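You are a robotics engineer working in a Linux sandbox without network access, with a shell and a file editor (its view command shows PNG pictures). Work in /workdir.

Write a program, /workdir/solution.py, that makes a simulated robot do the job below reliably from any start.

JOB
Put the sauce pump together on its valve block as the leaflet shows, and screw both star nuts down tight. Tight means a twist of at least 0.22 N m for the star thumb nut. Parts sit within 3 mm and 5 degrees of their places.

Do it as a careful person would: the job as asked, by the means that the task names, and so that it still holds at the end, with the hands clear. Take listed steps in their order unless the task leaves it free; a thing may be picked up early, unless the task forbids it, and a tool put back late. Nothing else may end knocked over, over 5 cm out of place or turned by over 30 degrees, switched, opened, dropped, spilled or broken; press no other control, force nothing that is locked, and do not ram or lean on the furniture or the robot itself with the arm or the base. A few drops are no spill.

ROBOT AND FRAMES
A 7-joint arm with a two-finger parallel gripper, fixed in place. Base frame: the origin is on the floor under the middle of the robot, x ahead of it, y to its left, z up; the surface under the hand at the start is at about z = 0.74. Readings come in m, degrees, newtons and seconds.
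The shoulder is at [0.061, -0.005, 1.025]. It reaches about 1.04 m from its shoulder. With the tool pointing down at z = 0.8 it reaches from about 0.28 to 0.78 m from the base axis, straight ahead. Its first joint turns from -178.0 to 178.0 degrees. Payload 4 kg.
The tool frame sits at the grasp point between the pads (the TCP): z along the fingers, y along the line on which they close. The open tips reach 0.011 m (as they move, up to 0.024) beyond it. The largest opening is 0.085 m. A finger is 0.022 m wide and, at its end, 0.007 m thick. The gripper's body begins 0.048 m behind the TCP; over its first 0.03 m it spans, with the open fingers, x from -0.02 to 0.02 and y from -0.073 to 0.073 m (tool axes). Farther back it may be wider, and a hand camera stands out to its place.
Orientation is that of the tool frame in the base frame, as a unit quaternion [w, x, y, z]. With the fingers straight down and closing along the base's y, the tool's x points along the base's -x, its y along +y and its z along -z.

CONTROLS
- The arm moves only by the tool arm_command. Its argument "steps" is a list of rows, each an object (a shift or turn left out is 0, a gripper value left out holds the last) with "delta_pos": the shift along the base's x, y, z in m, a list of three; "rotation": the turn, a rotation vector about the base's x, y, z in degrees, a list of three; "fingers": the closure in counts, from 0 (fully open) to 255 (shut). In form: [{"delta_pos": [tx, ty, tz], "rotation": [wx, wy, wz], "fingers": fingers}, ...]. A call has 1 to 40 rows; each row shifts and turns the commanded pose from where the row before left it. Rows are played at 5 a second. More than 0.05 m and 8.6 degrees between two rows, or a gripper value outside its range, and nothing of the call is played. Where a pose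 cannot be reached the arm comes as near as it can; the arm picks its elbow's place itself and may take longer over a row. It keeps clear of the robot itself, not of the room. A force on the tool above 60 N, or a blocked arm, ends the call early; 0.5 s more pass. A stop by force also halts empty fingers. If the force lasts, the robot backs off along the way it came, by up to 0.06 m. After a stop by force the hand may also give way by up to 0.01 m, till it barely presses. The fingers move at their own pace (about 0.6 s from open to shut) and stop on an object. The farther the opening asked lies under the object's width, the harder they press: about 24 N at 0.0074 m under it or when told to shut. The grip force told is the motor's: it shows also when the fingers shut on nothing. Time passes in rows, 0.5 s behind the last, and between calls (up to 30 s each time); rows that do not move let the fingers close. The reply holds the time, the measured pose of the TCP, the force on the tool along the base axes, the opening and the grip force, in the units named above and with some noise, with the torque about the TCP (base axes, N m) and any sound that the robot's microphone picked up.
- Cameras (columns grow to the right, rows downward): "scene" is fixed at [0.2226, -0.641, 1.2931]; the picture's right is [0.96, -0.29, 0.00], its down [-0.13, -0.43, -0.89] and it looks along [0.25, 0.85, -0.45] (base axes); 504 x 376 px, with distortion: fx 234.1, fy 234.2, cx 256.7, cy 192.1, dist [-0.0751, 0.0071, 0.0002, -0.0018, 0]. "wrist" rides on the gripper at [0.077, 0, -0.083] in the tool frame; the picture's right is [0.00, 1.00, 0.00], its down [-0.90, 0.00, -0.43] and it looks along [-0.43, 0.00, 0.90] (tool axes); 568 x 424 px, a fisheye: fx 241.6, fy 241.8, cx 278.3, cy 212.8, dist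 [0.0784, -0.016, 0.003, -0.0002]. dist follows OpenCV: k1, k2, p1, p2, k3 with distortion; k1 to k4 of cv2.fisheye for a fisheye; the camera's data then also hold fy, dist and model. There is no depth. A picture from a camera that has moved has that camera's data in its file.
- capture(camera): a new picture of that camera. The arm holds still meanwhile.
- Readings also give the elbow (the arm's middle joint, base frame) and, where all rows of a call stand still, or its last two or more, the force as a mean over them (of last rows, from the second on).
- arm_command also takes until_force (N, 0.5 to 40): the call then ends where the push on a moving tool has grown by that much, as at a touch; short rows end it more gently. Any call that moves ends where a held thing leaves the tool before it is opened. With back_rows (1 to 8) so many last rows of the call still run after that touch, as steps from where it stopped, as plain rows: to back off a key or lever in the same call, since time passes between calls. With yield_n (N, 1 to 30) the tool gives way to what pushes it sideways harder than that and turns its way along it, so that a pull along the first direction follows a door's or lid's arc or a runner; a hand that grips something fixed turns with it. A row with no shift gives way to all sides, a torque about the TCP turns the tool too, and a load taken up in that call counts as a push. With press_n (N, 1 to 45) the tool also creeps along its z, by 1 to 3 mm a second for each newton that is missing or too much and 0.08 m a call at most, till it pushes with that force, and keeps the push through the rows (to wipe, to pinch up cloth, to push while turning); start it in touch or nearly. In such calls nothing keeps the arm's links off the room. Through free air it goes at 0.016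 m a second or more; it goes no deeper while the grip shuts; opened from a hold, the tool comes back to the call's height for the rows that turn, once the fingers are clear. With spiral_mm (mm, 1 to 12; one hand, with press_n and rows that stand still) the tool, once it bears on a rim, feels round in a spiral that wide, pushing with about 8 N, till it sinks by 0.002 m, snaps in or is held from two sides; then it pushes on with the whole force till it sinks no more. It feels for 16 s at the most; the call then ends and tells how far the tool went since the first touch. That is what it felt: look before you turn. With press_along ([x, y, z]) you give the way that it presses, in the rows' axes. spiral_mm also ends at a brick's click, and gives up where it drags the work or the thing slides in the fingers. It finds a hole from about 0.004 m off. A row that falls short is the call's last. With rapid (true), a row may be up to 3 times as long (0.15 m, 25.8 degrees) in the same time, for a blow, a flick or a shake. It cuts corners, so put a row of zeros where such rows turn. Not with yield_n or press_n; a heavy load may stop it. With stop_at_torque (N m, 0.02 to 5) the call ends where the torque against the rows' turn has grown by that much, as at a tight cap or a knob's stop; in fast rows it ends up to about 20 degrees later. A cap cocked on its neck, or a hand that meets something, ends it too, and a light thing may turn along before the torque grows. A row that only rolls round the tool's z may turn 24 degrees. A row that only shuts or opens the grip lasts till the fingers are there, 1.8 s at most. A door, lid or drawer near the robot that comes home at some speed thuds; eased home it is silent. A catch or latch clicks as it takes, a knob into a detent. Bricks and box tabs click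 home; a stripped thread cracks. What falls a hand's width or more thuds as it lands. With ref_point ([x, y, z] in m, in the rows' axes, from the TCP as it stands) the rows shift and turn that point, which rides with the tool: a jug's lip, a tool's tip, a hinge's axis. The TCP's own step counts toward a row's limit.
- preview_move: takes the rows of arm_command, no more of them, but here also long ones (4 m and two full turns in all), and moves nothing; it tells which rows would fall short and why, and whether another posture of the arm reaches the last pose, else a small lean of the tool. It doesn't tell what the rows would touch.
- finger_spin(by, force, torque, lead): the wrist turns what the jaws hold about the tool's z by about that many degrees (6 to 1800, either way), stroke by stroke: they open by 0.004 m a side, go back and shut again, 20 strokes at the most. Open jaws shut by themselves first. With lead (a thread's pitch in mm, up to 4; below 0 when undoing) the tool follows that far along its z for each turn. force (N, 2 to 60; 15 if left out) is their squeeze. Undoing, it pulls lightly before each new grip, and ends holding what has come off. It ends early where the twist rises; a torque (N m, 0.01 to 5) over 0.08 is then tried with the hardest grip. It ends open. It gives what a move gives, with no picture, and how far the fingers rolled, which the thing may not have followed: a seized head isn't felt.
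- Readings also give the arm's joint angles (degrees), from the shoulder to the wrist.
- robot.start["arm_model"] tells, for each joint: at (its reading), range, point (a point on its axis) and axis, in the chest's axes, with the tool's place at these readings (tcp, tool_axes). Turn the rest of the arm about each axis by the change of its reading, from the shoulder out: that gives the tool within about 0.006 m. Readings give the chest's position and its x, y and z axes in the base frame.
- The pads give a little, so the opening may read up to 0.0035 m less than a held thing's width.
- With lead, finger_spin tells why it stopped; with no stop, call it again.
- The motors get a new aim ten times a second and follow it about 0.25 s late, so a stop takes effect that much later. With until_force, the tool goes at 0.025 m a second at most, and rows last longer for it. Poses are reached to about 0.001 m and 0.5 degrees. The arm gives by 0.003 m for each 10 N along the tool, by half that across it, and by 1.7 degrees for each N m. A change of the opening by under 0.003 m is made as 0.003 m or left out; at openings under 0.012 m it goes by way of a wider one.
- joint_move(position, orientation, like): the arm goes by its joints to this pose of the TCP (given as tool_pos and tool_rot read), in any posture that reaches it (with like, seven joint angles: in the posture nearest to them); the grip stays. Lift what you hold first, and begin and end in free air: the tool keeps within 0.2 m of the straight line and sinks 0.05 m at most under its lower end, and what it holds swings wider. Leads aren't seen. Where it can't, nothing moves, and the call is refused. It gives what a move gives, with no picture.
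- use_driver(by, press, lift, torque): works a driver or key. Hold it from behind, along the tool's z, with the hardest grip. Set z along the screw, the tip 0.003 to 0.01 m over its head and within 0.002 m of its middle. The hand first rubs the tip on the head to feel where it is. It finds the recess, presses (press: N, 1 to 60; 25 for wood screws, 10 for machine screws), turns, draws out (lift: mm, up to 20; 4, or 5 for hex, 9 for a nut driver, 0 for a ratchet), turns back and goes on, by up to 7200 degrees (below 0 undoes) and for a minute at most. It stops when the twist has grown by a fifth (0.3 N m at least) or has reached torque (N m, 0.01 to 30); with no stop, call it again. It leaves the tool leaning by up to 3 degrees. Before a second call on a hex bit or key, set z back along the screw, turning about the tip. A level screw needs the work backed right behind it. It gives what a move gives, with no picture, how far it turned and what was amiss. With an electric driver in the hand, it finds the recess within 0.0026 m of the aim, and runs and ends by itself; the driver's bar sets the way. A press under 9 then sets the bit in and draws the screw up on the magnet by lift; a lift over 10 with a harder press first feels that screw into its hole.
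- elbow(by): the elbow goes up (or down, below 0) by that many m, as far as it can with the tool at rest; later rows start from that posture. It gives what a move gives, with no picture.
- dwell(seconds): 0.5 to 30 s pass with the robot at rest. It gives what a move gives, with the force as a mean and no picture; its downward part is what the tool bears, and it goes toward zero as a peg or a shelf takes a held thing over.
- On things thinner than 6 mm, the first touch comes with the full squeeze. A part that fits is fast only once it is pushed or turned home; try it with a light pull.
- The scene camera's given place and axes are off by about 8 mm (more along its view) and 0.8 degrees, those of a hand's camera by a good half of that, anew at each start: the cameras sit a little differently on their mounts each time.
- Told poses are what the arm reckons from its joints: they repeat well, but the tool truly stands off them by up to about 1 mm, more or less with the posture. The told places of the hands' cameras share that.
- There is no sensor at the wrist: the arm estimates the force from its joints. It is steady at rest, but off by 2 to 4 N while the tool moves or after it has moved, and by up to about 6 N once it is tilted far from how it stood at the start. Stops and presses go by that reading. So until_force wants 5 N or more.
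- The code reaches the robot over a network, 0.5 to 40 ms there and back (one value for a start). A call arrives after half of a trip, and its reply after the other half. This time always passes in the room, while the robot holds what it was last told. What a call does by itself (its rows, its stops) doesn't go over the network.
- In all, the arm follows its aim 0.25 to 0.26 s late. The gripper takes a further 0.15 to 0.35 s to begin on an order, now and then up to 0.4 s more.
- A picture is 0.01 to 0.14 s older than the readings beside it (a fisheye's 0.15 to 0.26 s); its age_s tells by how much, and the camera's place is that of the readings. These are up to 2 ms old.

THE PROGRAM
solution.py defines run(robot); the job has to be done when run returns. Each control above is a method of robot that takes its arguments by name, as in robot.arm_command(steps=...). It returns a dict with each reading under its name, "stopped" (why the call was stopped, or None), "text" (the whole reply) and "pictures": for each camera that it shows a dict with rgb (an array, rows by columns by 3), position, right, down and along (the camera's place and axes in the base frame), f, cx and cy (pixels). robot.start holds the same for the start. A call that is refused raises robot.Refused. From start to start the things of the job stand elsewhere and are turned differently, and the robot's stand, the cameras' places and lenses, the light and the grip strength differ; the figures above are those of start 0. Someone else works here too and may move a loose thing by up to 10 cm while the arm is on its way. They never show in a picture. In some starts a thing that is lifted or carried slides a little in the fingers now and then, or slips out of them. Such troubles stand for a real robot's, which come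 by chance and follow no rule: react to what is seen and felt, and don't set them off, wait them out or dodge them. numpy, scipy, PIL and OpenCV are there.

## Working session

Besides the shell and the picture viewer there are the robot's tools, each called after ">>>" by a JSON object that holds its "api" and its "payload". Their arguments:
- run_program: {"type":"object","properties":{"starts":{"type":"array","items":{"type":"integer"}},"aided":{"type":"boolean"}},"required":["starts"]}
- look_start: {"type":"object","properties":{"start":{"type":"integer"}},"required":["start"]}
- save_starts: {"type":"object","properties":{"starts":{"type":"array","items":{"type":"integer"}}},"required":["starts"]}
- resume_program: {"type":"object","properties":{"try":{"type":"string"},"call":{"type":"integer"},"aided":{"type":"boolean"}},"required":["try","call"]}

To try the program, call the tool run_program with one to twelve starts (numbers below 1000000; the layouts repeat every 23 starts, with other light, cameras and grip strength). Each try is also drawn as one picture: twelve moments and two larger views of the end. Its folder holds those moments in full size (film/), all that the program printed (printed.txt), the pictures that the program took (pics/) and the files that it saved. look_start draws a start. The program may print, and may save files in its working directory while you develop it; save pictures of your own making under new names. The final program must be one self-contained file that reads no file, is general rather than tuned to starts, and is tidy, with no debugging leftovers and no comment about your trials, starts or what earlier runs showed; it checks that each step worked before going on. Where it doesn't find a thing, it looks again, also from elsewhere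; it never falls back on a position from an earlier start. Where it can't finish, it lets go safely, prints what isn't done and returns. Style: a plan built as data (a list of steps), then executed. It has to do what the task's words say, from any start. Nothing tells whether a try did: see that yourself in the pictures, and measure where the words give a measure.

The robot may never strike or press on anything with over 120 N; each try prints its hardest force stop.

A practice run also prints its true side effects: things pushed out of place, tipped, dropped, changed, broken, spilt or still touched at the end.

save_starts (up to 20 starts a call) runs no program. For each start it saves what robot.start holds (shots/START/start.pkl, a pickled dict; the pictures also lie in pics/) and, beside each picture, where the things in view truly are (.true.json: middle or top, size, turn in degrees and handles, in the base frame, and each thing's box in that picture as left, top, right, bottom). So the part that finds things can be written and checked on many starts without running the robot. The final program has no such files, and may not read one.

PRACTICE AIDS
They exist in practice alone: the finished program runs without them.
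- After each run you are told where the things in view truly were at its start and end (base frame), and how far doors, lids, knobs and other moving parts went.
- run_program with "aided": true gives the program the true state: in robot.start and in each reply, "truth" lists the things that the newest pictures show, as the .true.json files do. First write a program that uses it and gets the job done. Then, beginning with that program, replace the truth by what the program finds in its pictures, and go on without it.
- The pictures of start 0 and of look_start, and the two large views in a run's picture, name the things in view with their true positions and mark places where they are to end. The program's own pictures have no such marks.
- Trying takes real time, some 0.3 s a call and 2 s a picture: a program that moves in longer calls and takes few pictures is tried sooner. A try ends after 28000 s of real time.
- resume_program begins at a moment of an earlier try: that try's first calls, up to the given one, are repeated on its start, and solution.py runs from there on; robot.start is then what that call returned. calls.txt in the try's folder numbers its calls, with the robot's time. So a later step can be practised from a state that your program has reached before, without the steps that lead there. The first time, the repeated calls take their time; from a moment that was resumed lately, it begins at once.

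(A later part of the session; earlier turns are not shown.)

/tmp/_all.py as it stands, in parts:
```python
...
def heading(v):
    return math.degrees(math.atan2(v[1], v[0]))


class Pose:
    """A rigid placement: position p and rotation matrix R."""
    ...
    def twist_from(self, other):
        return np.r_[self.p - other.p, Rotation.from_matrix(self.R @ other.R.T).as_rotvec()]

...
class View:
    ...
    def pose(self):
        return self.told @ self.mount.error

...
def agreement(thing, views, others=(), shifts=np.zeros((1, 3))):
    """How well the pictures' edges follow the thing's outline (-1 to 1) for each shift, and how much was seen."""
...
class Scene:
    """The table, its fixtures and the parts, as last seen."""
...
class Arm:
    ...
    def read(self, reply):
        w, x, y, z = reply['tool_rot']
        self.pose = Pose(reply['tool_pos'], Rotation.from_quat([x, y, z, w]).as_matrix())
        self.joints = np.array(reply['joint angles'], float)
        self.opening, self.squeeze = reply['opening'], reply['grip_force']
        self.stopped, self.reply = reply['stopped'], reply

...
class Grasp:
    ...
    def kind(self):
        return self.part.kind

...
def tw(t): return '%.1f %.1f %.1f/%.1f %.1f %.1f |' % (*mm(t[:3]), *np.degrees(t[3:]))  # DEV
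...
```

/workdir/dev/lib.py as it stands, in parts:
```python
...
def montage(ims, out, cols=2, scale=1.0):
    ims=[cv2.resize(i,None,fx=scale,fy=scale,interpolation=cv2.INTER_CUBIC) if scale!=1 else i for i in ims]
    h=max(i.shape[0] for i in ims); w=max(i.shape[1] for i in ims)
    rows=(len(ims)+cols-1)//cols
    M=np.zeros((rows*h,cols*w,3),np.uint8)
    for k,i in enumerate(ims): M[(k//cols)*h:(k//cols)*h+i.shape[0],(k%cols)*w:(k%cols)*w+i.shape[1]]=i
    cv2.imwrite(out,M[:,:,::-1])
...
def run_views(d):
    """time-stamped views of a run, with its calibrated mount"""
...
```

>>> {"api": "run_program", "payload": {"starts": [57,59,60,61,62,63,64], "aided": true}}

```text
start 57: the program ran to its end; ended at 1059 s after 446 calls; force stops 0; side effects: none; picture: runs/020_start57/film.png
truly, at the start (base frame, m): valve ball middle [0.519, 0.575, 0.751], turned -96.0 degrees; seal ring middle [0.543, 0.495, 0.76], turned 90.0 degrees; pump cylinder middle [0.534, 0.1, 0.775], turned -170.0 degrees; piston middle [0.4, 0.049, 0.784], turned -116.0 degrees; valve ball middle [0.471, 0.019, 0.751], turned -90.0 degrees; seal ring middle [0.543, 0.42, 0.76], turned 90.0 degrees; pump cylinder middle [0.745, 0.52, 0.775], turned 64.0 degrees; piston middle [0.378, -0.165, 0.784], turned 12.0 degrees; valve ball middle [0.436, 0.386, 0.759], turned 126.0 degrees; seal ring middle [0.543, 0.345, 0.76], turned 90.0 degrees; pump cylinder middle [0.738, 0.256, 0.76], turned -162.0 degrees; piston middle [0.597, -0.392, 0.751], turned 0.0 degrees; yoke bar middle [0.54, -0.18, 0.765], turned -90.0 degrees; star thumb nut middle [0.679, 0.179, 0.75], turned 27.0 degrees; star thumb nut middle [0.76, -0.222, 0.75], turned -21.0 degrees; piston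 drain board middle [0.555, -0.18, 0.75], turned -90.0 degrees
truly, at the end (base frame, m): pump cylinder middle [0.595, 0.062, 0.833], turned 145.0 degrees; piston middle [0.594, 0.119, 0.842], turned -116.0 degrees; pump cylinder middle [0.595, 0.119, 0.833], turned -11.0 degrees; piston middle [0.595, 0.062, 0.842], turned 42.0 degrees; pump cylinder middle [0.595, 0.178, 0.833], turned -39.0 degrees; piston middle [0.594, 0.178, 0.842], turned 12.0 degrees; yoke bar middle [0.595, 0.12, 0.875], turned -90.0 degrees; star thumb nut middle [0.595, 0.012, 0.892], turned -63.0 degrees; star thumb nut middle [0.595, 0.228, 0.892], turned 41.0 degrees; leaflet middle [0.858, 0.195, 0.873], turned -97.0 degrees; seal drain board middle [0.555, 0.42, 0.749], turned -90.0 degrees
truly, parts that move: white mailer left inner wall turns from 90 (shut) to 0 (open) degrees: 0 at the start, 0 to 0 on the way, 0 at the end

start 59: the program ran to its end; ended at 979 s after 404 calls; force stops 0; side effects: none; picture: runs/020_start59/film.png
truly, at the start (base frame, m): valve ball middle [0.116, 0.604, 0.751], turned -26.0 degrees; seal ring middle [0.256, 0.63, 0.76], turned 134.0 degrees; pump cylinder middle [0.556, 0.407, 0.775], turned -110.0 degrees; piston middle [0.72, 0.24, 0.792], turned -43.0 degrees; valve ball middle [0.491, 0.503, 0.751], turned -170.0 degrees; seal ring middle [0.308, 0.576, 0.76], turned 134.0 degrees; pump cylinder middle [0.308, 0.736, 0.783], turned 132.0 degrees; piston middle [0.828, 0.206, 0.792], turned 48.0 degrees; valve ball middle [0.338, 0.369, 0.751], turned -66.0 degrees; seal ring middle [0.36, 0.522, 0.76], turned 134.0 degrees; pump cylinder middle [0.402, 0.249, 0.775], turned -53.0 degrees; piston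 middle [0.722, 0.082, 0.792], turned -38.0 degrees; yoke bar middle [0.81, -0.012, 0.753], turned -162.0 degrees; star thumb nut middle [0.438, 0.298, 0.75], turned 152.0 degrees; star thumb nut middle [0.473, 0.255, 0.75], turned -47.0 degrees; piston drain board middle [0.749, 0.119, 0.75], turned -65.0 degrees
truly, at the end (base frame, m): piston middle [0.514, 0.329, 0.842], turned -28.0 degrees; piston middle [0.473, 0.37, 0.842], turned 3.0 degrees; piston middle [0.555, 0.287, 0.842], turned -23.0 degrees; yoke bar middle [0.513, 0.329, 0.875], turned -45.0 degrees; star thumb nut middle [0.436, 0.405, 0.892], turned -153.0 degrees; star thumb nut middle [0.589, 0.252, 0.892], turned -136.0 degrees; seal drain board middle [0.317, 0.584, 0.749], turned -46.0 degrees; leaflet middle [0.758, 0.547, 0.873], turned -44.0 degrees

start 60: the program ran to its end; ended at 869 s after 341 calls; force stops 0; side effects: none; picture: runs/020_start60/film.png
truly, at the start (base frame, m): valve ball middle [0.405, 0.715, 0.751], turned -92.0 degrees; seal ring middle [0.211, 0.557, 0.76], turned 135.0 degrees; pump cylinder middle [0.162, 0.381, 0.775], turned -2.0 degrees; piston middle [0.573, -0.021, 0.784], turned 179.0 degrees; valve ball middle [0.26, 0.32, 0.751], turned 139.0 degrees; seal ring middle [0.264, 0.504, 0.76], turned 135.0 degrees; pump cylinder middle [0.337, 0.332, 0.775], turned 92.0 degrees; piston middle [0.554, 0.189, 0.784], turned 173.0 degrees; valve ball middle [0.308, 0.546, 0.759], turned -96.0 degrees; seal ring middle [0.317, 0.451, 0.76], turned 135.0 degrees; pump cylinder middle [0.542, 0.404, 0.775], turned -94.0 degrees; piston middle [0.595, 0.329, 0.784], turned 116.0 degrees; yoke bar middle [0.797, -0.038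, 0.758], turned -90.0 degrees; star thumb nut middle [0.672, 0.315, 0.75], turned -106.0 degrees; star thumb nut middle [0.421, 0.233, 0.75], turned -125.0 degrees; seal drain board middle [0.272, 0.513, 0.749], turned -45.0 degrees
truly, at the end (base frame, m): piston middle [0.555, 0.287, 0.842], turned -151.0 degrees; piston middle [0.513, 0.328, 0.842], turned -172.0 degrees; piston middle [0.473, 0.37, 0.842], turned 131.0 degrees; yoke bar middle [0.513, 0.329, 0.875], turned -45.0 degrees; star thumb nut middle [0.589, 0.252, 0.892], turned -178.0 degrees; star thumb nut middle [0.436, 0.405, 0.892], turned -104.0 degrees; seal drain board middle [0.272, 0.513, 0.749], turned -45.0 degrees; leaflet middle [0.694, 0.573, 0.873], turned -41.0 degrees

start 61: the program ran to its end; ended at 1021 s after 417 calls; force stops 0; side effects: none; picture: runs/020_start61/film.png
truly, at the start (base frame, m): valve ball middle [0.431, 0.158, 0.751], turned -157.0 degrees; seal ring middle [0.591, 0.301, 0.76], turned 89.0 degrees; pump cylinder middle [0.637, 0.07, 0.775], turned 22.0 degrees; piston middle [0.597, -0.041, 0.784], turned -88.0 degrees; valve ball middle [0.459, 0.074, 0.751], turned 4.0 degrees; seal ring middle [0.59, 0.226, 0.76], turned 89.0 degrees; pump cylinder middle [0.552, 0.033, 0.775], turned 106.0 degrees; piston middle [0.756, -0.235, 0.751], turned -67.0 degrees; valve ball middle [0.776, 0.275, 0.751], turned 115.0 degrees; seal ring middle [0.59, 0.151, 0.76], turned 89.0 degrees; pump cylinder middle [0.424, 0.318, 0.775], turned -97.0 degrees; piston middle [0.542, -0.257, 0.792], turned -154.0 degrees; yoke bar middle [0.473, -0.49, 0.758], turned 50.0 degrees; star thumb nut middle [0.46, -0.103, 0.75], turned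 -68.0 degrees; star thumb nut middle [0.676, -0.477, 0.758], turned -80.0 degrees; piston drain board middle [0.57, -0.375, 0.75], turned -80.0 degrees
truly, at the end (base frame, m): pump cylinder middle [0.646, -0.022, 0.833], turned 7.0 degrees; piston middle [0.646, -0.08, 0.842], turned -72.0 degrees; pump cylinder middle [0.645, -0.08, 0.833], turned 91.0 degrees; piston middle [0.646, -0.022, 0.842], turned -55.0 degrees; pump cylinder middle [0.645, -0.138, 0.833], turned -155.0 degrees; piston middle [0.645, -0.139, 0.842], turned -140.0 degrees; yoke bar middle [0.645, -0.08, 0.875], turned 90.0 degrees; star thumb nut middle [0.645, -0.188, 0.892], turned -149.0 degrees; star thumb nut middle [0.645, 0.028, 0.892], turned -72.0 degrees; seal drain board middle [0.602, 0.226, 0.749], turned -91.0 degrees; leaflet middle [0.917, -0.169, 0.873], turned -94.0 degrees

start 62: the program ran to its end; ended at 925 s after 380 calls; force stops 0; side effects: none; picture: runs/020_start62/film.png
truly, at the start (base frame, m): valve ball middle [0.605, 0.402, 0.751], turned -31.0 degrees; seal ring middle [0.39, 0.596, 0.76], turned 93.0 degrees; pump cylinder middle [0.452, 0.693, 0.759], turned -178.0 degrees; piston middle [0.429, -0.026, 0.792], turned 41.0 degrees; valve ball middle [0.584, 0.271, 0.751], turned 70.0 degrees; seal ring middle [0.394, 0.521, 0.76], turned 93.0 degrees; pump cylinder middle [0.305, 0.324, 0.775], turned 164.0 degrees; piston middle [0.715, -0.187, 0.784], turned -46.0 degrees; valve ball middle [0.419, 0.274, 0.751], turned 54.0 degrees; seal ring middle [0.398, 0.446, 0.76], turned 93.0 degrees; pump cylinder middle [0.285, 0.553, 0.783], turned -18.0 degrees; piston middle [0.649, 0.092, 0.784], turned -116.0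 degrees; yoke bar middle [0.351, 0.153, 0.751], turned -88.0 degrees; star thumb nut middle [0.634, -0.113, 0.75], turned 167.0 degrees; star thumb nut middle [0.278, -0.088, 0.75], turned -98.0 degrees; piston drain board middle [0.455, -0.08, 0.75], turned -90.0 degrees
truly, at the end (base frame, m): pump cylinder middle [0.495, 0.278, 0.833], turned -76.0 degrees; piston middle [0.494, 0.219, 0.842], turned 71.0 degrees; pump cylinder middle [0.494, 0.219, 0.833], turned 133.0 degrees; piston middle [0.495, 0.277, 0.843], turned 14.0 degrees; pump cylinder middle [0.495, 0.162, 0.833], turned -62.0 degrees; piston middle [0.495, 0.162, 0.842], turned -102.0 degrees; yoke bar middle [0.495, 0.22, 0.875], turned -90.0 degrees; star thumb nut middle [0.495, 0.112, 0.892], turned 123.0 degrees; star thumb nut middle [0.495, 0.328, 0.892], turned -61.0 degrees; seal drain board middle [0.406, 0.522, 0.749], turned -87.0 degrees; leaflet middle [0.792, 0.182, 0.873], turned -89.0 degrees

start 63: the program ran to its end; ended at 939 s after 378 calls; force stops 0; side effects: none; picture: runs/020_start63/film.png
truly, at the start (base frame, m): valve ball middle [0.392, 0.534, 0.751], turned -170.0 degrees; seal ring middle [0.569, 0.459, 0.76], turned 87.0 degrees; pump cylinder middle [0.392, 0.39, 0.759], turned 87.0 degrees; piston middle [0.6, -0.088, 0.792], turned -119.0 degrees; valve ball middle [0.674, 0.581, 0.751], turned -37.0 degrees; seal ring middle [0.565, 0.385, 0.76], turned 87.0 degrees; pump cylinder middle [0.498, 0.617, 0.775], turned -145.0 degrees; piston middle [0.439, -0.024, 0.784], turned 170.0 degrees; valve ball middle [0.381, 0.055, 0.751], turned 132.0 degrees; seal ring middle [0.562, 0.31, 0.76], turned 87.0 degrees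; pump cylinder middle [0.391, 0.478, 0.775], turned -59.0 degrees; piston middle [0.655, -0.034, 0.784], turned 90.0 degrees; yoke bar middle [0.603, -0.303, 0.765], turned -82.0 degrees; star thumb nut middle [0.441, -0.128, 0.75], turned -164.0 degrees; star thumb nut middle [0.496, 0.068, 0.75], turned 52.0 degrees; piston drain board middle [0.632, -0.212, 0.75], turned -83.0 degrees
truly, at the end (base frame, m): pump cylinder middle [0.595, 0.179, 0.833], turned 121.0 degrees; piston middle [0.596, 0.062, 0.842], turned -104.0 degrees; pump cylinder middle [0.595, 0.121, 0.833], turned -144.0 degrees; piston middle [0.596, 0.121, 0.842], turned -175.0 degrees; pump cylinder middle [0.596, 0.062, 0.833], turned -88.0 degrees; piston middle [0.596, 0.179, 0.842], turned 104.0 degrees; yoke bar middle [0.595, 0.12, 0.875], turned -90.0 degrees; star thumb nut middle [0.595, 0.228, 0.892], turned -112.0 degrees; star thumb nut middle [0.595, 0.012, 0.892], turned -28.0 degrees; seal drain board middle [0.577, 0.384, 0.749], turned -93.0 degrees; leaflet middle [0.881, 0.236, 0.873], turned -84.0 degrees

start 64: the program ran to its end; ended at 959 s after 400 calls; force stops 0; side effects: none; picture: runs/020_start64/film.png
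truly, at the start (base frame, m): valve ball middle [0.321, 0.282, 0.751], turned -121.0 degrees; seal ring middle [0.493, 0.445, 0.76], turned 90.0 degrees; pump cylinder middle [0.459, 0.139, 0.775], turned 52.0 degrees; piston middle [0.472, 0.032, 0.784], turned -89.0 degrees; valve ball middle [0.315, 0.12, 0.751], turned -66.0 degrees; seal ring middle [0.493, 0.37, 0.76], turned 90.0 degrees; pump cylinder middle [0.557, 0.328, 0.783], turned -139.0 degrees; piston middle [0.553, -0.406, 0.784], turned -6.0 degrees; valve ball middle [0.315, 0.398, 0.751], turned 70.0 degrees; seal ring middle [0.493, 0.295, 0.76], turned 90.0 degrees; pump cylinder middle [0.524, 0.529, 0.775], turned -80.0 degrees; piston middle [0.405, -0.408, 0.784], turned -100.0 degrees; yoke bar middle [0.49, -0.23, 0.765], turned -90.0 degrees; star thumb nut middle [0.327, -0.075, 0.75], turned -157.0 degrees; star thumb nut middle [0.318, -0.161, 0.75], turned -126.0 degrees
truly, at the end (base frame, m): piston middle [0.544, 0.128, 0.842], turned -89.0 degrees; pump cylinder middle [0.545, 0.013, 0.833], turned -168.0 degrees; piston middle [0.545, 0.071, 0.842], turned 38.0 degrees; pump cylinder middle [0.545, 0.071, 0.833], turned -125.0 degrees; piston middle [0.545, 0.014, 0.842], turned -55.0 degrees; yoke bar middle [0.546, 0.07, 0.875], turned -90.0 degrees; star thumb nut middle [0.545, 0.178, 0.892], turned -164.0 degrees; star thumb nut middle [0.545, -0.038, 0.892], turned 178.0 degrees; leaflet middle [0.813, 0.18, 0.873], turned -81.0 degrees; seal drain board middle [0.505, 0.37, 0.749], turned -90.0 degrees
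```

```bash
cd /workdir; python3 dev/sumlog.py '020_start*' 12; grep -h " spin " runs/020_start57/log.txt runs/020_start59/log.txt | cut -c1-170
```

```text
== 020_start57
   cylinder 247.5 aside pump cylinder [ 510.1 -379.9 760. ] tilt 90 drop 0.0
   cylinder 273.9 round [ 510.1 -379.9 760. ] bar 0.89 tilt 0 piston 0.78 tilt 99 cylinder
   cylinder 297.3 aside pump cylinder [ 510.1 -379.9 775. ] tilt 0 drop 0.0
   piston 414.6 aside piston [ 562.1 -379.9 755.2] tilt 90 drop 0.0
   piston 438.3 round [ 562.1 -379.9 755.2] bar 0.89 tilt 0 piston 0.77 tilt 100 lacking
   piston 469.7 aside piston [470.1 120.1 784.5] tilt 0 drop 0.0
   nut 544.3 aside star thumb nut [ 562.1 -379.9 750. ] tilt 0 drop 0.0
   nut 638.6 aside star thumb nut [ 562.1 -379.9 750. ] tilt 0 drop 0.0
   The pump is put together and both nuts are tight.
   real 1114 cpu 105
== 020_start59
    90.0 round [723.5 80.3 792.5] bar 0.94 tilt 9 piston 0.70 tilt 0 piston 0.63 
   ball 107.6 hold 0.69 -0.1 -0.0 0.1/0.0 0.0 -0.0 | 0.74 -2.1 0.0 2.4/0.0 0.0 -0.0 | A TRUE 2.5 -0.0 -0.3 tilt 1 (0)
   ball 112.3 sighting 0.71 60 -0.6 -0.1 -0.0/-0.0 0.0 -0.0 | TRUE -2.9 1.3 -0.1 tilt 1 (0)
   ring 203.3 sighting 0.60 314 -0.4 -0.3 -0.2/0.0 -0.2 0.0 | TRUE -2.0 5.2 7.4 tilt 26 (0)
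   ring 207.7 tamped 4.6
   ring 210.0 sighting 0.57 324 -0.3 0.1 -0.2/0.1 -0.1 0.0 | TRUE -2.0 3.2 6.4 tilt 21 (0)
   ring 212.9 tamped -0.3
   ring 237.4 sighting 0.52 385 -0.4 0.3 -0.0/-0.2 0.0 -0.0 | TRUE -3.1 -2.9 7.5 tilt 27 (0)
   ring 241.9 tamped 4.8
   ring 244.3 sighting 0.46 360 -0.3 0.1 -0.1/-0.1 0.0 -0.0 | TRUE -3.1 -1.9 7.5 tilt 22 (0)
   ring 247.3 tamped -0.2
   cylinder 318.2 sighting 0.21 469 0.2 0.7 -0.6/-0.5 -0.3 0.0 | TRUE -0.1 1.0 -0.0 tilt 0 (0)
   The pump is put together and both nuts are tight.
   real 991 cpu 72
== 020_start60
   The pump is put together and both nuts are tight.
   real 935 cpu 58
== 020_start61
   ring 191.1 sighting 0.57 380 -0.1 0.3 -0.0/-0.1 -0.0 0.0 | TRUE -3.0 -2.6 7.6 tilt 29 (0)
   ring 195.3 tamped 0.0
   piston 308.3 hold 0.65 1.0 -0.0 -7.2/0.2 -0.2 0.0 | 0.72 -0.0 -0.0 -2.5/0.2 -3.0 0.0 | A TRUE 0.8 -0.6 -0.2 tilt 0 (1)
   piston 308.3 aside piston [526. 420. 784.5] tilt 0 drop 0.0
   piston 313.6 hold 0.88 -0.8 -0.0 5.0/-0.0 -0.0 -0.0 | 0.87 -1.7 0.0 6.4/-0.0 0.6 -0.0 | A TRUE 0.1 0.2 7.1 tilt 1 (0)
   piston 313.6 aside piston [526. 420. 784.5] tilt 0 drop 0.0
   piston 315.3 hold 0.86 -0.3 0.0 1.8/-0.1 -0.6 -0.0 | 0.85 -0.6 0.0 2.2/-0.1 -0.6 -0.0 | A TRUE 0.7 0.1 2.3 tilt 1 (0)
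   piston 366.2 aside piston [526. 420. 755.2] tilt 90 drop 0.0
   piston 393.2 round [526. 420. 755.2] piston 0.75 tilt 100 lacking 0
   piston 430.6 aside piston [502. -4. 784.5] tilt 0 drop 0.0
   piston 459.1 hold 0.69 0.0 0.0 0.0/0.1 0.2 -0.0 | 0.69 -0.1 0.0 0.1/0.1 0.3 -0.0 | A TRUE 2.6 -0.0 -0.2 tilt 1 (1)
   nut 587.0 aside star thumb nut [526. 420. 750.] tilt 0 drop 0.0
   The pump is put together and both nuts are tight.
   real 1071 cpu 90
== 020_start62
   ring 193.0 sighting 0.67 371 -0.2 -0.5 -0.1/0.2 0.0 -0.0 | TRUE -2.2 0.6 5.4 tilt 17 (0)
   ring 196.1 tamped 0.1
   cylinder 271.2 aside pump cylinder [ 628. -268. 775.] tilt 0 drop 0.0
   piston 361.1 sighting 0.41 129 -0.7 -0.8 -0.0/-0.1 -0.2 0.0 | TRUE -1.1 -0.4 0.4 tilt 0 (0)
   piston 378.9 hold 0.80 0.0 0.1 -2.0/-0.1 0.4 0.0 | 0.80 -0.5 0.1 -1.0/-0.1 0.9 0.0 | A TRUE 0.6 -0.1 0.1 tilt 0 (0)
   nut 504.8 aside star thumb nut [ 676. -120. 750.] tilt 0 drop 0.0
   The pump is put together and both nuts are tight.
   real 1028 cpu 70
== 020_start63
   find the block and the parts: the valve block was not found
   ball 117.0 hold 0.68 -0.1 -0.0 -5.7/-0.0 0.0 0.0 | 0.74 -2.1 -0.0 -3.2/0.0 -0.0 -0.0 | A TRUE 1.2 -0.6 -5.7 tilt 1 (0)
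   ball 155.7 hold 0.85 -1.0 0.0 1.9/-0.0 0.0 0.0 | 0.85 -0.8 0.0 1.6/-0.0 0.0 0.0 | A TRUE 0.4 -0.1 0.2 tilt 1 (32)
   cylinder 280.4 sighting 0.30 445 0.1 0.5 -0.2/0.9 0.0 0.0 | TRUE -0.1 0.6 0.0 tilt 0 (0)
   cylinder 315.1 aside pump cylinder [457.5 169.5 775. ] tilt 0 drop 0.0
   piston 407.6 hold 0.85 0.0 0.0 -1.7/0.1 0.6 0.0 | 0.85 -0.3 -0.0 -1.2/0.0 1.1 -0.0 | A TRUE 0.5 0.3 0.1 tilt 0 (1)
   The pump is put together and both nuts are tight.
   real 1019 cpu 82
== 020_start64
   fit the valve ball at 58: the piston is no longer where it was
   ball 131.6 round [471.5 32.5 784.5] bar 0.88 tilt 0 cylinder 0.84 tilt 0 piston 0.7
   ring 176.3 sighting 0.54 396 -0.0 0.1 -0.1/-0.1 -0.0 0.0 | TRUE 4.3 2.0 7.6 tilt 29 (0)
   ring 180.7 tamped 4.4
   ring 183.0 sighting 0.43 347 1.0 -0.2 -0.1/-0.1 0.0 0.0 | TRUE 3.3 1.0 6.6 tilt 21 (0)
   ring 186.2 tamped -0.1
   ring 210.9 sighting 0.51 372 0.0 -0.2 -0.1/0.0 -0.1 -0.0 | TRUE 2.4 3.0 7.5 tilt 27 (0)
   ring 215.5 tamped 4.3
   ring 217.8 sighting 0.43 343 0.2 -0.2 -0.3/-0.2 -0.2 -0.0 | TRUE 2.4 2.0 6.5 tilt 21 (0)
   ring 220.9 tamped -0.2
   fit the pump cylinder at -58: the pump cylinder is no longer where it was
   cylinder 265.1 round [556.5 329. 783.2] cylinder 0.71 tilt 0 lacking 0
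   The pump is put together and both nuts are tight.
   real 1028 cpu 61
hold ball 0.59/0.76/0.85; hold cylinder 0.49/0.69/0.93; hold nut 0.58/0.73/0.85; hold piston 0.49/0.80/0.88; hold ring 0.76/0.84/0.93; hold yoke 0.88/0.92/0.95; left cylinder -1.70/-0.70/0.10; left nut -0.60/0.25/1.20; left piston -2.90/-0.30/1.50; left yoke -1.70/-0.40/0.10; sight ball 0.63/0.69/0.71; sight cylinder 0.21/0.64/0.81; sight nut 0.55/0.73/0.78; sight piston 0.41/0.62/0.72; sight ring 0.43/0.89/0.93; sight yoke 0.85/0.88/0.89
 622.3    spin 720.0 None [-0.2  0.   0. ] -145.7 open 44
 716.3    spin 720.0 None [0.2 0.5 1. ] -155.8 open 44
 779.6    spin 730.0 None [0.3 0.3 1.1] -164.9 open 44
 812.2    spin 355.0 None [-0.1  0.1  0.2] -160.3 open 44
 884.0    spin 860.0 None [-0.1  0.2  1.1] -174.9 open 48
 914.3    spin 261.0 None [ 0.2  0.2 -0.1] -86.6 open 44
 960.6    spin 370.0 the twist at the wrist rose to the torque asked for [ 0.6  0.1 -0.9] -56.6 open 44
1012.2    spin 313.0 the twist at the wrist rose to the torque asked for [-0.1  0.   0.2] -27.5 open 44
1032.9    spin 2.0 the twist at the wrist rose to the torque asked for [ 0.3 -0.2 -0.8] -57.1 open 46
1055.7    spin 31.0 the twist at the wrist rose to the torque asked for [ 1.  -0.2  0.7] -39.5 open 50
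 529.0    spin 720.0 None [-0.2  0.2  2.1] -133.2 open 44
 630.5    spin 720.0 None [0.1 0.1 1. ] -33.8 open 44
 697.5    spin 880.0 None [-0.6  0.   1.5] -174.6 open 44
 727.2    spin 201.0 None [-0.   0.4  0.3] -33.7 open 44
 797.6    spin 840.0 None [-1.   0.4 -0.4] -163.2 open 50
 829.6    spin 303.0 None [-0.3  0.4  1.2] -112.1 open 50
 877.6    spin 390.0 the twist at the wrist rose to the torque asked for [-0.4  0.1 -0.4] -92.2 open 50
 932.7    spin 322.0 the twist at the wrist rose to the torque asked for [-0.8 -0.2 -1.5] -31.1 open 50
 955.5    spin 42.0 the twist at the wrist rose to the torque asked for [-0.   0.2  0.6] -41.3 open 50
 975.8    spin 17.0 the twist at the wrist rose to the torque asked for [-0.1  0.   0.1] -75.5 open 44
```

```bash
cd /workdir && sed -n '/257\./,/340\./p' runs/019_start47/log.txt | head -5 | cut -c1-160; grep -n -B6 -A6 "no pump cylinder" runs/019_start47/log.txt | cut -c1-170; for s in 35 55 48; do grep -B4 -A1 "no longer where" runs/019_start$s/log.txt | cut -c1-170; done
```

```text
 257.0    sighting 0.70 428 0.5 -0.3 -0.5/0.0 -0.3 -0.0 | TRUE 0.1 -0.6 -0.0 tilt 0 (0)
fit the pump cylinder at 58 mm along the block: no pump cylinder was found that the hand could take
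 274.5    sighting 0.00 1143 -0.2 0.2 -0.3/0.1 0.2 -0.0 | TRUE 41.1 -41.6 0.0 tilt 0 (0)
 274.5 round [515.  327.5 911.5] piston 0.80 tilt 0 lacking 1
 306.0 survey bar 0.89 cylinder 0.78 nut 0.72 nut 0.71 piston 0.82 piston 0.81 piston 0.49
94- 246.0    hold 0.72 -0.0 -0.0 -0.0/0.1 -0.2 -0.0 | 0.72 -0.1 -0.0 0.1/0.0 -0.2 -0.0 | A TRUE 0.7 -0.2 0.3 tilt 0 (0)
95- 246.0 seat pump cylinder cost 0.2 drop 0.0
96- 249.7    hold 0.61 -0.1 0.0 0.1/0.1 0.2 -0.0 | 0.62 -0.4 0.0 0.4/0.1 0.3 -0.0 | A TRUE 0.4 -0.5 0.2 tilt 1 (0)
97- 249.7    block -0.1 0.1 0.2/0.1 -0.0 -0.0 | 0.83 906
98- 254.1    left 0.2 -0.1 -0.1/0.1 -0.1 -0.2 | [0.4, 0.1, 4.6] [-0.24, 0.05, 0.03]
99- 257.0    sighting 0.70 428 0.5 -0.3 -0.5/0.0 -0.3 -0.0 | TRUE 0.1 -0.6 -0.0 tilt 0 (0)
100:fit the pump cylinder at 58 mm along the block: no pump cylinder was found that the hand could take
101- 274.5    sighting 0.00 1143 -0.2 0.2 -0.3/0.1 0.2 -0.0 | TRUE 41.1 -41.6 0.0 tilt 0 (0)
102- 274.5 round [515.  327.5 911.5] piston 0.80 tilt 0 lacking 1
103- 306.0 survey bar 0.89 cylinder 0.78 nut 0.72 nut 0.71 piston 0.82 piston 0.81 piston 0.49
104- 335.1 round [824.4 140.6 792.4] bar 0.93 tilt 0 nut 0.79 tilt 0 piston 0.66 tilt 0 lacking 0
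105- 335.1 grasp pump cylinder [328.8 279.4 775. ] tilt 0 cost 0.3 slant 0 grip 0 open 58
106- 340.5    watch pump cylinder True 0.88 (0.78) 0.1 -0.1 -0.0/0.0 -0.0 0.2 | TRUE 0.1 -0.3 0.0 tilt 0 (0)
 483.8 grasp piston [662.  108.  784.5] tilt 0 cost 0.0 slant 0 grip 0 open 28
 487.0    watch piston True 0.82 (0.76) -0.3 0.8 -0.0/-0.0 0.0 0.0 | TRUE 1.3 -0.8 -0.5 tilt 0 (0)
 487.0 grasp piston [661.7 108.8 784.5] tilt 0 cost 0.0 slant 0 grip 0 open 28
 489.1    watch yoke bar False 0.19 (0.90) 0.0 -0.0 0.0/0.0 0.0 -0.0 | TRUE 1.0 -0.8 -0.0 tilt 0 (0)
fit the piston at 58 mm along the block: the yoke bar is no longer where it was
 506.5 round [400.   61.8 747. ] bar 0.95 tilt 0 lacking 0
 313.0 grasp piston [388.5 249.2 784.5] tilt 0 cost 0.0 slant 0 grip 0 open 28
 315.1    watch piston True 0.83 (0.81) 0.0 -0.3 -0.0/-0.0 0.0 0.2 | TRUE 0.4 0.0 -0.5 tilt 0 (0)
 315.1 grasp piston [388.6 249.  784.5] tilt 0 cost 0.0 slant 0 grip 0 open 28
 317.0    watch yoke bar False 0.06 (0.90) 0.3 -0.3 -0.5/0.3 -0.5 0.0 | TRUE -0.6 0.8 0.5 tilt 6 (6)
fit the piston at 58 mm along the block: the yoke bar is no longer where it was
 335.1 round [641.4 280.5 759. ] bar 0.92 tilt 5 lacking 0
 348.9 grasp star thumb nut [433.7  16.2 750. ] tilt 0 cost 1.5 slant 0 grip 0 open 47
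 351.9    watch star thumb nut True 0.73 (0.70) 0.2 -0.1 0.0/-0.0 0.0 -0.2 | TRUE 0.1 0.9 -0.0 tilt 0 (0)
 351.9 grasp star thumb nut [433.9  16.1 750. ] tilt 0 cost 1.4 slant 0 grip 0 open 47
 353.6    watch star thumb nut True 0.35 (0.70) 0.2 -0.1 0.0/0.0 -0.0 0.4 | TRUE -0.1 0.9 -0.0 tilt 0 (0)
fit the star thumb nut at -108 mm along the block: the star thumb nut is no longer where it was
 369.9 round [433.9  16.1 750. ] nut 0.76 tilt 0 lacking 0
```

```bash
cd /workdir && head -8 runs/020_start63/log.txt | cut -c1-200; head -5 runs/019_start47/log.txt | cut -c1-200; cat src/d_view.py; sed -n 60,190p src/e_fit.py
```

```text
find the block and the parts: the valve block was not found
  82.1 before -3.1 5.1 -2.8/-0.6 0.2 -0.0 | [595.3 120.4 740. ] 90.07115756876435
  82.1 after  -3.1 5.5 -2.3/-0.5 0.2 0.0 | [595.2 120.4 740. ] 90.02928163436393
  82.1 survey bar 0.88 ball 0.88 ball 0.82 ball 0.79 ring 0.84 ring 0.83 ring 0.83 cylinder 0.82 cylinder 0.78 cylinder 0.73 nut 0.74 nut 0.70 piston 0.79 piston 0.79 piston 0.60
  82.1 grasp valve ball [391.9 533.4 751. ] tilt 0 cost 0.5 slant 0 grip 0 open 40
 103.1    watch valve ball True 0.87 (0.79) 0.4 -0.1 -0.0/0.0 0.0 -0.0 | TRUE -0.3 0.6 0.0 tilt 0 (0)
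 103.1 grasp valve ball [392.3 533.4 751. ] tilt 0 cost 0.0 slant 0 grip 0 open 40
 105.0    watch valve ball True 0.89 (0.79) 0.1 -0.2 -0.0/0.0 0.0 -0.1 | TRUE -0.4 0.8 0.0 tilt 0 (0)
  52.4 before 1.7 -2.2 -7.9/-0.2 -0.1 0.3 | [513.  328.8 740. ] 134.97720788522332
  52.4 after  0.9 -2.4 -7.8/-0.2 0.0 0.4 | [512.9 328.6 740. ] 134.95699756165712
  52.4 survey bar 0.90 ball 0.88 ball 0.87 ball 0.85 ring 0.86 ring 0.86 ring 0.85 cylinder 0.71 cylinder 0.67 nut 0.74 nut 0.69 piston 0.78 piston 0.74 piston 0.54
  52.4 grasp valve ball [162.3 639.9 751. ] tilt 0 cost 0.0 slant 0 grip 0 open 40
  77.8    watch valve ball True 0.86 (0.87) 0.1 -0.2 -0.0/-0.0 0.0 -0.0 | TRUE -0.4 0.4 -0.0 tilt 0 (0)
# ---------------------------------------------------------------- pictures

def ramp(x, zero, one):
    return np.clip((x - zero) / (one - zero), 0, 1)


def blur(image, sigma):
    return cv2.GaussianBlur(image, (0, 0), sigma)


def edge_field(image, faint):
    """Per pixel, the edge's doubled direction as a vector that saturates to length 1 above a faint slope."""
    gx, gy = (cv2.Scharr(image, -1, *order) / 32 for order in ((1, 0), (0, 1)))
    xx, yy, xy = ((a * b).mean(2) for a, b in ((gx, gx), (gy, gy), (gx, gy)))
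    return np.dstack([xx - yy, 2 * xy]) / (xx + yy + faint**2)[..., None]


def doubled(normals):
    return np.stack([normals[..., 0]**2 - normals[..., 1]**2, 2 * normals[..., 0] * normals[..., 1]], -1)


def told_pose(picture):
    axes = np.stack([picture['right'], picture['down'], picture['along']], 1)
    return Pose(picture['position'], Rotation.from_matrix(axes).as_matrix())


class Mount:
    """Where the hand camera is told to sit on the tool, how far it is off that, and how it renders colours."""

    def __init__(self, told):
        self.told, self.error, self.gains = told, Pose(), np.ones(3, np.float32)

    def balance(self, image):
        r, g, b = image.transpose(2, 0, 1)
        table = (g > 1.15 * r) & (g > 1.05 * b) & (b > 0.6 * g) & (g > 80)
        if table.mean() > 0.05:
            self.gains = np.float32([115, 175, 142]) / np.median(image[table], 0)
        return image * self.gains


class View:
    """One picture of the hand camera."""

    def __init__(self, picture, mount, tool, opening):
        self.rgb = np.ascontiguousarray(picture['rgb'][:, :, :3])
        self.smooth = mount.balance(blur(self.rgb.astype(np.float32), 0.6))
        self.mount, self.hand = mount, gripper(round(opening, 3))
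        self.tool = Pose(tool.p, told_pose(picture).R @ mount.told.R.T)
        self.told = self.tool @ mount.told
        self.focal = np.array([picture['f'], picture.get('fy', picture['f'])])
        self.centre = np.array([picture['cx'], picture['cy']])
        self.size = np.array(self.rgb.shape[1::-1])
        self.lens = np.array(picture.get('dist', np.zeros(4)), float)[:4]
        self.fields = {}

    @property
    def pose(self):
        return self.told @ self.mount.error

    def bend(self, theta):
        t = theta * theta
        return theta * (1 + t * (self.lens[0] + t * (self.lens[1] + t * (self.lens[2] + t * self.lens[3]))))

    def project(self, points):
        c = self.pose.into(points)
        off = np.maximum(np.hypot(c[..., 0], c[..., 1]), 1e-9)
        theta = np.minimum(np.arctan2(off, c[..., 2]), 1.6)
        return c[..., :2] * (self.bend(theta) / off)[..., None] * self.focal + self.centre

    def slopes(self, points):
        """Pixels per metre for shifts of the points along x, y and z."""
        pixels = self.project(points + 1e-5 * np.eye(4, 3)[:, None])
        return (pixels[:3] - pixels[3]) / 1e-5

    def rays(self, pixels):
        flat = (np.asarray(pixels, float) - self.centre) / self.focal
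        table = np.linspace(0, 1.6, 400)
        theta = np.interp(np.linalg.norm(flat, axis=-1), self.bend(table), table)[..., None]
        return np.concatenate([unit(flat) * np.sin(theta), np.cos(theta)], -1) @ self.pose.R.T

    def onto(self, pixels, z):
        rays, eye = self.rays(pixels), self.pose.p
        return eye + rays * ((z - eye[2]) / np.minimum(rays[..., 2], -1e-3))[..., None]

    def scale(self, points):
        """Pixels per mm at the points."""
        return self.focal[0] * MM / np.linalg.norm(points - self.pose.p, axis=-1)

    def frames(self, pixels, border=4):
        """Whether pixels lie inside the picture and inside the lens's circle."""
        inside = np.all((pixels >= border) & (pixels <= self.size - 1 - border), -1)
        return inside & (np.linalg.norm(pixels - self.centre, axis=-1) < self.size[0] / 2 - 8 - border)

    def behind_hand(self, points, grow=2 * MM):
        return self.hand.hides(self.tool.into(points), self.tool.into(self.pose.p), grow)

    def sample(self, image, pixels):
        flat = pixels.reshape(-1, 2).astype(np.float32)
        count = len(flat)
        flat = np.vstack([flat, np.zeros((1024 - count % 1024, 2), np.float32)]).reshape(-1, 1024, 2)
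        values = cv2.remap(image, flat, None, cv2.INTER_LINEAR)
        return values.reshape(-1, *image.shape[2:])[:count].reshape(pixels.shape[:-1] + image.shape[2:])

    def per_pixel(self, function):
        """An image of a smooth function of the pixel, worked out on every fourth one."""
        pixels = np.dstack(np.meshgrid(*(np.arange(1.5, n, 4) for n in self.size)))
        values = function(pixels.reshape(-1, 2)).astype(np.float32)
        return cv2.resize(values.reshape(*pixels.shape[:2], -1), tuple(self.size.tolist()))

    @cached_property
    def clear(self):
        """1 where the picture shows the room, 0 on the hand and outside the lens's circle."""
        return self.per_pixel(lambda p: self.frames(p) & ~self.behind_hand(self.pose.p + self.rays(p), 3 * MM))

    def field(self, scale):
        """The edge field, as coarse as suits things seen at that many pixels per mm."""
        level = 1 if scale < 1.0 else 2 if scale < 2.2 else 3
        if level not in self.fields:
            self.fields[level] = edge_field(blur(self.smooth, 0.7 * level - 0.6), 3.0 / level)
        return self.fields[level]

    @cached_property
    def tints(self):
        """How much each pixel looks like each sort of surface, from 0 to 1."""
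        image = self.smooth + 1
        r, g, b = image.transpose(2, 0, 1)
        across = self.per_pixel(lambda p: doubled(unit(self.project(self.pose.p + self.rays(p) + MM * Z) - p)))
        blueness = b - np.maximum(r, g)
        return {'green': ramp(r / g, 0.85, 0.75) * ramp(b / g, 0.97, 0.9) * ramp(b / g, 0.6, 0.68) * ramp(g, 60, 90),
                'red': ramp(g / r, 0.7, 0.55) * ramp((g - b) / r, 0.2, 0.1) * ramp(r, 50, 80),
                'blue': ramp(r / b, 0.75, 0.6) * ramp(g / b, 0.92, 0.8) * ramp(b, 45, 70),
                'amber': ramp(b / g, 0.85, 0.65) * ramp(r / g, 1.75, 1.55) * ramp(r / g, 0.75, 0.85) * ramp(g, 40, 60),
                'dark': ramp(image.max(2), 150, 115) * ramp(np.ptp(image, axis=2), 32, 20),
                'pale': ramp(image.min(2), 125, 165) * ramp(np.ptp(image, axis=2), 60, 40),
                'grey': ramp(image.min(2), 85, 115) * ramp(np.ptp(image, axis=2) / image.max(2), 0.28, 0.18),
                'bluish': ramp(blur(np.maximum(blueness - blur(np.maximum(blueness, 0), 3), 0), 1.5), 0, 6) * (r > 90),
                'upright': -blur((self.field(0) * across).sum(2), 2)}


def average(views, images, points):
    """The mean of the views' images at the points, nearer views counting more; 0 where none sees them."""
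    total, weight = 0, 1e-3
    for view, image in zip(views, images):
        pixels = view.project(points)
        share = view.sample(view.clear, pixels) * view.scale(points)**2
        total, weight = total + share * view.sample(image, pixels), weight + share
    return total / weight


def tinted(views, tint, points):
    return average(views, [view.tints[tint] for view in views], points)


    rows, best = np.arange(len(pixels)), merit.argmax(1)
    left, middle, right = left[rows, best], middle[rows, best], right[rows, best]
    fraction = np.clip((left - right) / np.minimum(left - 2 * middle + right, -1e-6) / 2, -0.5, 0.5)
    return offsets[best] + fraction / 2, np.where(merit[rows, best] > 0, middle, 0)


def nearest_views(views, point, count, others=()):
    """The views that show the point largest, hidden neither by the hand nor by the other things."""
    showing = [view for view in views if view.sample(view.clear, view.project(point[None]))[0] > 0.5
               and not any(other.hides(point, view.pose.p) for other in others)]
    return sorted(showing, key=lambda view: -view.scale(point))[:count]


def agreement(thing, views, others=(), shifts=np.zeros((1, 3))):
    """How well the pictures' edges follow the thing's outline (-1 to 1) for each shift, and how much was seen."""
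    total, weight = np.zeros(len(shifts)), 10.0
    for view in views:
        points, pixels, normals, lengths = visible_edges(thing, view, others)
        if len(points):
            moved = pixels + np.tensordot(shifts, view.slopes(points), 1)
            field = view.sample(view.field(view.scale(thing.pose.p)), moved)
            total += (field * doubled(normals)).sum(2) @ lengths
            weight += lengths.sum()
    return total / weight, weight


def latitude(shift, degrees, frame=np.eye(3)):
    """The information matrix of a pose known to so many mm and degrees along the frame's axes."""
    axes = np.kron(np.eye(2), frame)
    return axes @ np.diag(np.r_[np.multiply(shift, MM), np.radians(degrees)]**-2.0) @ axes.T


FLAT = latitude((30, 30, 0.05), (0.02, 0.02, 20))
LOOSE = latitude((15, 15, 3), (6, 6, 20))


def fit(things, priors, views, reaches, others=(), mount=None):
    """Moves the things (and the camera's mount, if given) until their outlines lie on the pictures' edges."""
    starts = [thing.pose for thing in things]
    size = 6 + 6 * len(things)
    for reach in reaches:
        matrix, vector = np.zeros((size, size)), np.zeros(size)
        known = [(latitude((4, 4, 8), (0.5, 0.5, 0.5)), mount.error.twist_from(Pose())) if mount
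                 else (1e14 * np.eye(6), np.zeros(6))]
        known += [(prior, thing.pose.twist_from(start)) for prior, thing, start in zip(priors, things, starts)]
        for k, (prior, away) in enumerate(known):
            matrix[6 * k:6 * k + 6, 6 * k:6 * k + 6] += prior
            vector[6 * k:6 * k + 6] -= prior @ away
        for (k, thing), view in itertools.product(enumerate(things, 1), views):
            points, pixels, normals, lengths = visible_edges(thing, view, others)
            if len(points) < 6:
                continue
            span = np.clip(reach * np.median(view.scale(points)), 1.5, 12)
            offsets, steps = find_edges(view, pixels, normals, span)
            weights = 4 * ramp(steps, 0, 10)**2 * ramp(lengths, 0, 3) / (1 + (offsets / (0.3 * span))**2)
            slope = (view.slopes(points) * normals).sum(2).T
            rows = np.hstack([-slope @ view.told.R, -np.cross(points - view.pose.p, slope) @ view.told.R,
                              slope, np.cross(points - thing.pose.p, slope)])
            where = np.r_[0:6, 6 * k:6 * k + 6]
            matrix[np.ix_(where, where)] += rows.T @ (rows * weights[:, None])
            vector[where] += rows.T @ (weights * offsets)
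        change = np.linalg.solve(matrix, vector).reshape(-1, 6)
        if mount:
            mount.error = mount.error.nudged(change[0])
        for thing, twist in zip(things, change[1:]):
            thing.pose = thing.pose.nudged(twist)


class Grid:
    """Square cells over a stretch of the table's plane."""

    def __init__(self, low, high, cell):
        self.low, self.cell = np.array(low[:2]), cell
        self.shape = tuple(np.ceil((np.array(high[:2]) - self.low) / cell).astype(int)[::-1] + 1)

    def points(self, height):
        rows, columns = np.indices(self.shape)
        return np.dstack([self.low[0] + columns * self.cell, self.low[1] + rows * self.cell,
                          np.full(self.shape, TABLE + height)])

    def cells(self, points):
        index = np.rint((points[..., :2] - self.low) / self.cell).astype(int)
        return np.clip(index[..., 1], 0, self.shape[0] - 1), np.clip(index[..., 0], 0, self.shape[1] - 1)

    def peaks(self, values, apart, least):
        """Places of the local maxima, highest first."""
        size = 2 * round(apart / self.cell) + 1
        tops = (values >= cv2.dilate(values, np.ones((size, size)))) & (values > least)
        return self.points(0)[tops][np.argsort(-values[tops])]


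def match_from_above(kind, views, grid, allowed):
    """The likeliest place of a big upright thing, from its level edges laid over top views of the table."""
    points, tangents = kind.shape.outline(9 * Z)
    keep = (np.abs(tangents[:, 2]) < 0.01) & ~kind.shape.hides(points, 9 * Z)
    points, tangents = points[keep], tangents[keep]
    levels = np.round(points[:, 2] / 0.012).astype(int)
    padded = Grid(grid.low, grid.low + grid.cell * (np.array(grid.shape[::-1]) + 40), grid.cell)
    size = [fft.next_fast_len(n) for n in padded.shape]
    spectra = {}
    for level in set(levels):
        plane = grid.points(points[levels == level, 2].mean())
        total, weight = 0, 0.03
        for view in views:
            pixels = view.project(plane)
            share = cv2.erode(view.sample(view.clear, pixels), None) * view.scale(plane)**3
            total = total + share[..., None] * edge_field(view.sample(blur(view.smooth, 0.8), pixels), 6.0)
            weight = weight + share
        field = blur((total / weight[..., None]).astype(np.float32), 0.7)
        spectra[level] = fft.fft2(field[..., 0] + 1j * field[..., 1], size)
    found = []
    for yaw in np.arange(0, kind.repeat, 3):
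        cells = np.rint(points @ turn(Z, yaw).T / grid.cell).astype(int)
        turned = -doubled(tangents @ turn(Z, yaw).T) @ [1, 1j]
        product = 0
        for level, spectrum in spectra.items():
            stamp = np.zeros(size, np.complex64)
            np.add.at(stamp, (cells[levels == level, 1], cells[levels == level, 0]), turned[levels == level])
            product = product + spectrum * fft.fft2(stamp).conj()
        score = fft.ifft2(product).real[:grid.shape[0], :grid.shape[1]] * allowed / len(points)
        best = np.unravel_index(score.argmax(), score.shape)
        found.append(Thing(kind, Pose([*(grid.low + grid.cell * np.array(best[::-1])), TABLE], turn(Z, yaw)), score[best]))
    return max(found, key=lambda thing: thing.score)
```

```bash
cd /workdir && cat > /tmp/t.py <<'EOF'
exec(open('/workdir/dev/lib.py').read())
V=run_views('runs/020_start63'); V[0].mount.error=Pose()
ts=[round(v.t) for v in V if v.t<83]; print(ts)
V1=[v for v in V if v.t<38]
sc=Scene.__new__(Scene)
import types
orig=match_from_above
def mfa(kind,views,grid,allowed):
    t=orig(kind,views,grid,allowed); print(kind.name,t.pose.p.round(3),round(heading(t.pose.R[:,0])),round(t.score,2), agreement(t,views)[0].round(2)); return t
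match_from_above=mfa
try: sc=Scene(V1,V[0].mount)
except Trouble as e: print(e)
print(tw(V[0].mount.error.twist_from(Pose())))
montage([v.rgb for v in V1],'/tmp/m.png',5,0.6)
EOF
python3 /tmp/t.py; grep -n capture runs/020_start63/calls.txt | head -30 | tr '\n' ';'
```

```text
[0, 7, 9, 12, 14, 16, 18, 26, 28, 30, 30, 40, 42, 45, 47, 49, 52, 59, 61, 63, 65, 72, 76, 79, 82]
seal drain board [0.576 0.394 0.74 ] -93 0.36 [0.34]
piston drain board [0.576 0.386 0.74 ] -93 0.34 [0.35]
valve block [0.596 0.126 0.74 ] 90 0.36 [0.39]
seal drain board [0.576 0.394 0.74 ] -93 0.38 [0.39]
piston drain board [0.576 0.386 0.74 ] -93 0.37 [0.41]
leaflet [0.884 0.25  0.74 ] -84 0.63 [0.6]
the valve block was not found
-0.3 -0.5 -5.9/-0.3 0.5 -0.6 |
1:1 0.0 s capture;3:3 7.1 s capture;5:5 9.4 s capture;7:7 11.7 s capture;9:9 14.0 s capture;11:11 16.2 s capture;13:13 18.5 s capture;15:15 25.6 s capture;17:17 27.6 s capture;19:19 29.7 s capture;20:20 33.2 s capture;22:22 40.3 s capture;24:24 42.5 s capture;26:26 44.8 s capture;28:28 47.0 s capture;30:30 49.3 s capture;32:32 51.5 s capture;34:34 58.6 s capture;36:36 60.7 s capture;38:38 62.8 s capture;40:40 64.8 s capture;42:42 72.5 s capture;44:44 75.8 s capture;46:46 79.0 s capture;48:48 82.1 s capture;50:50 103.1 s capture;52:52 105.0 s capture;56:56 109.9 s capture;58:58 111.7 s capture;60:60 117.0 s capture;
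```

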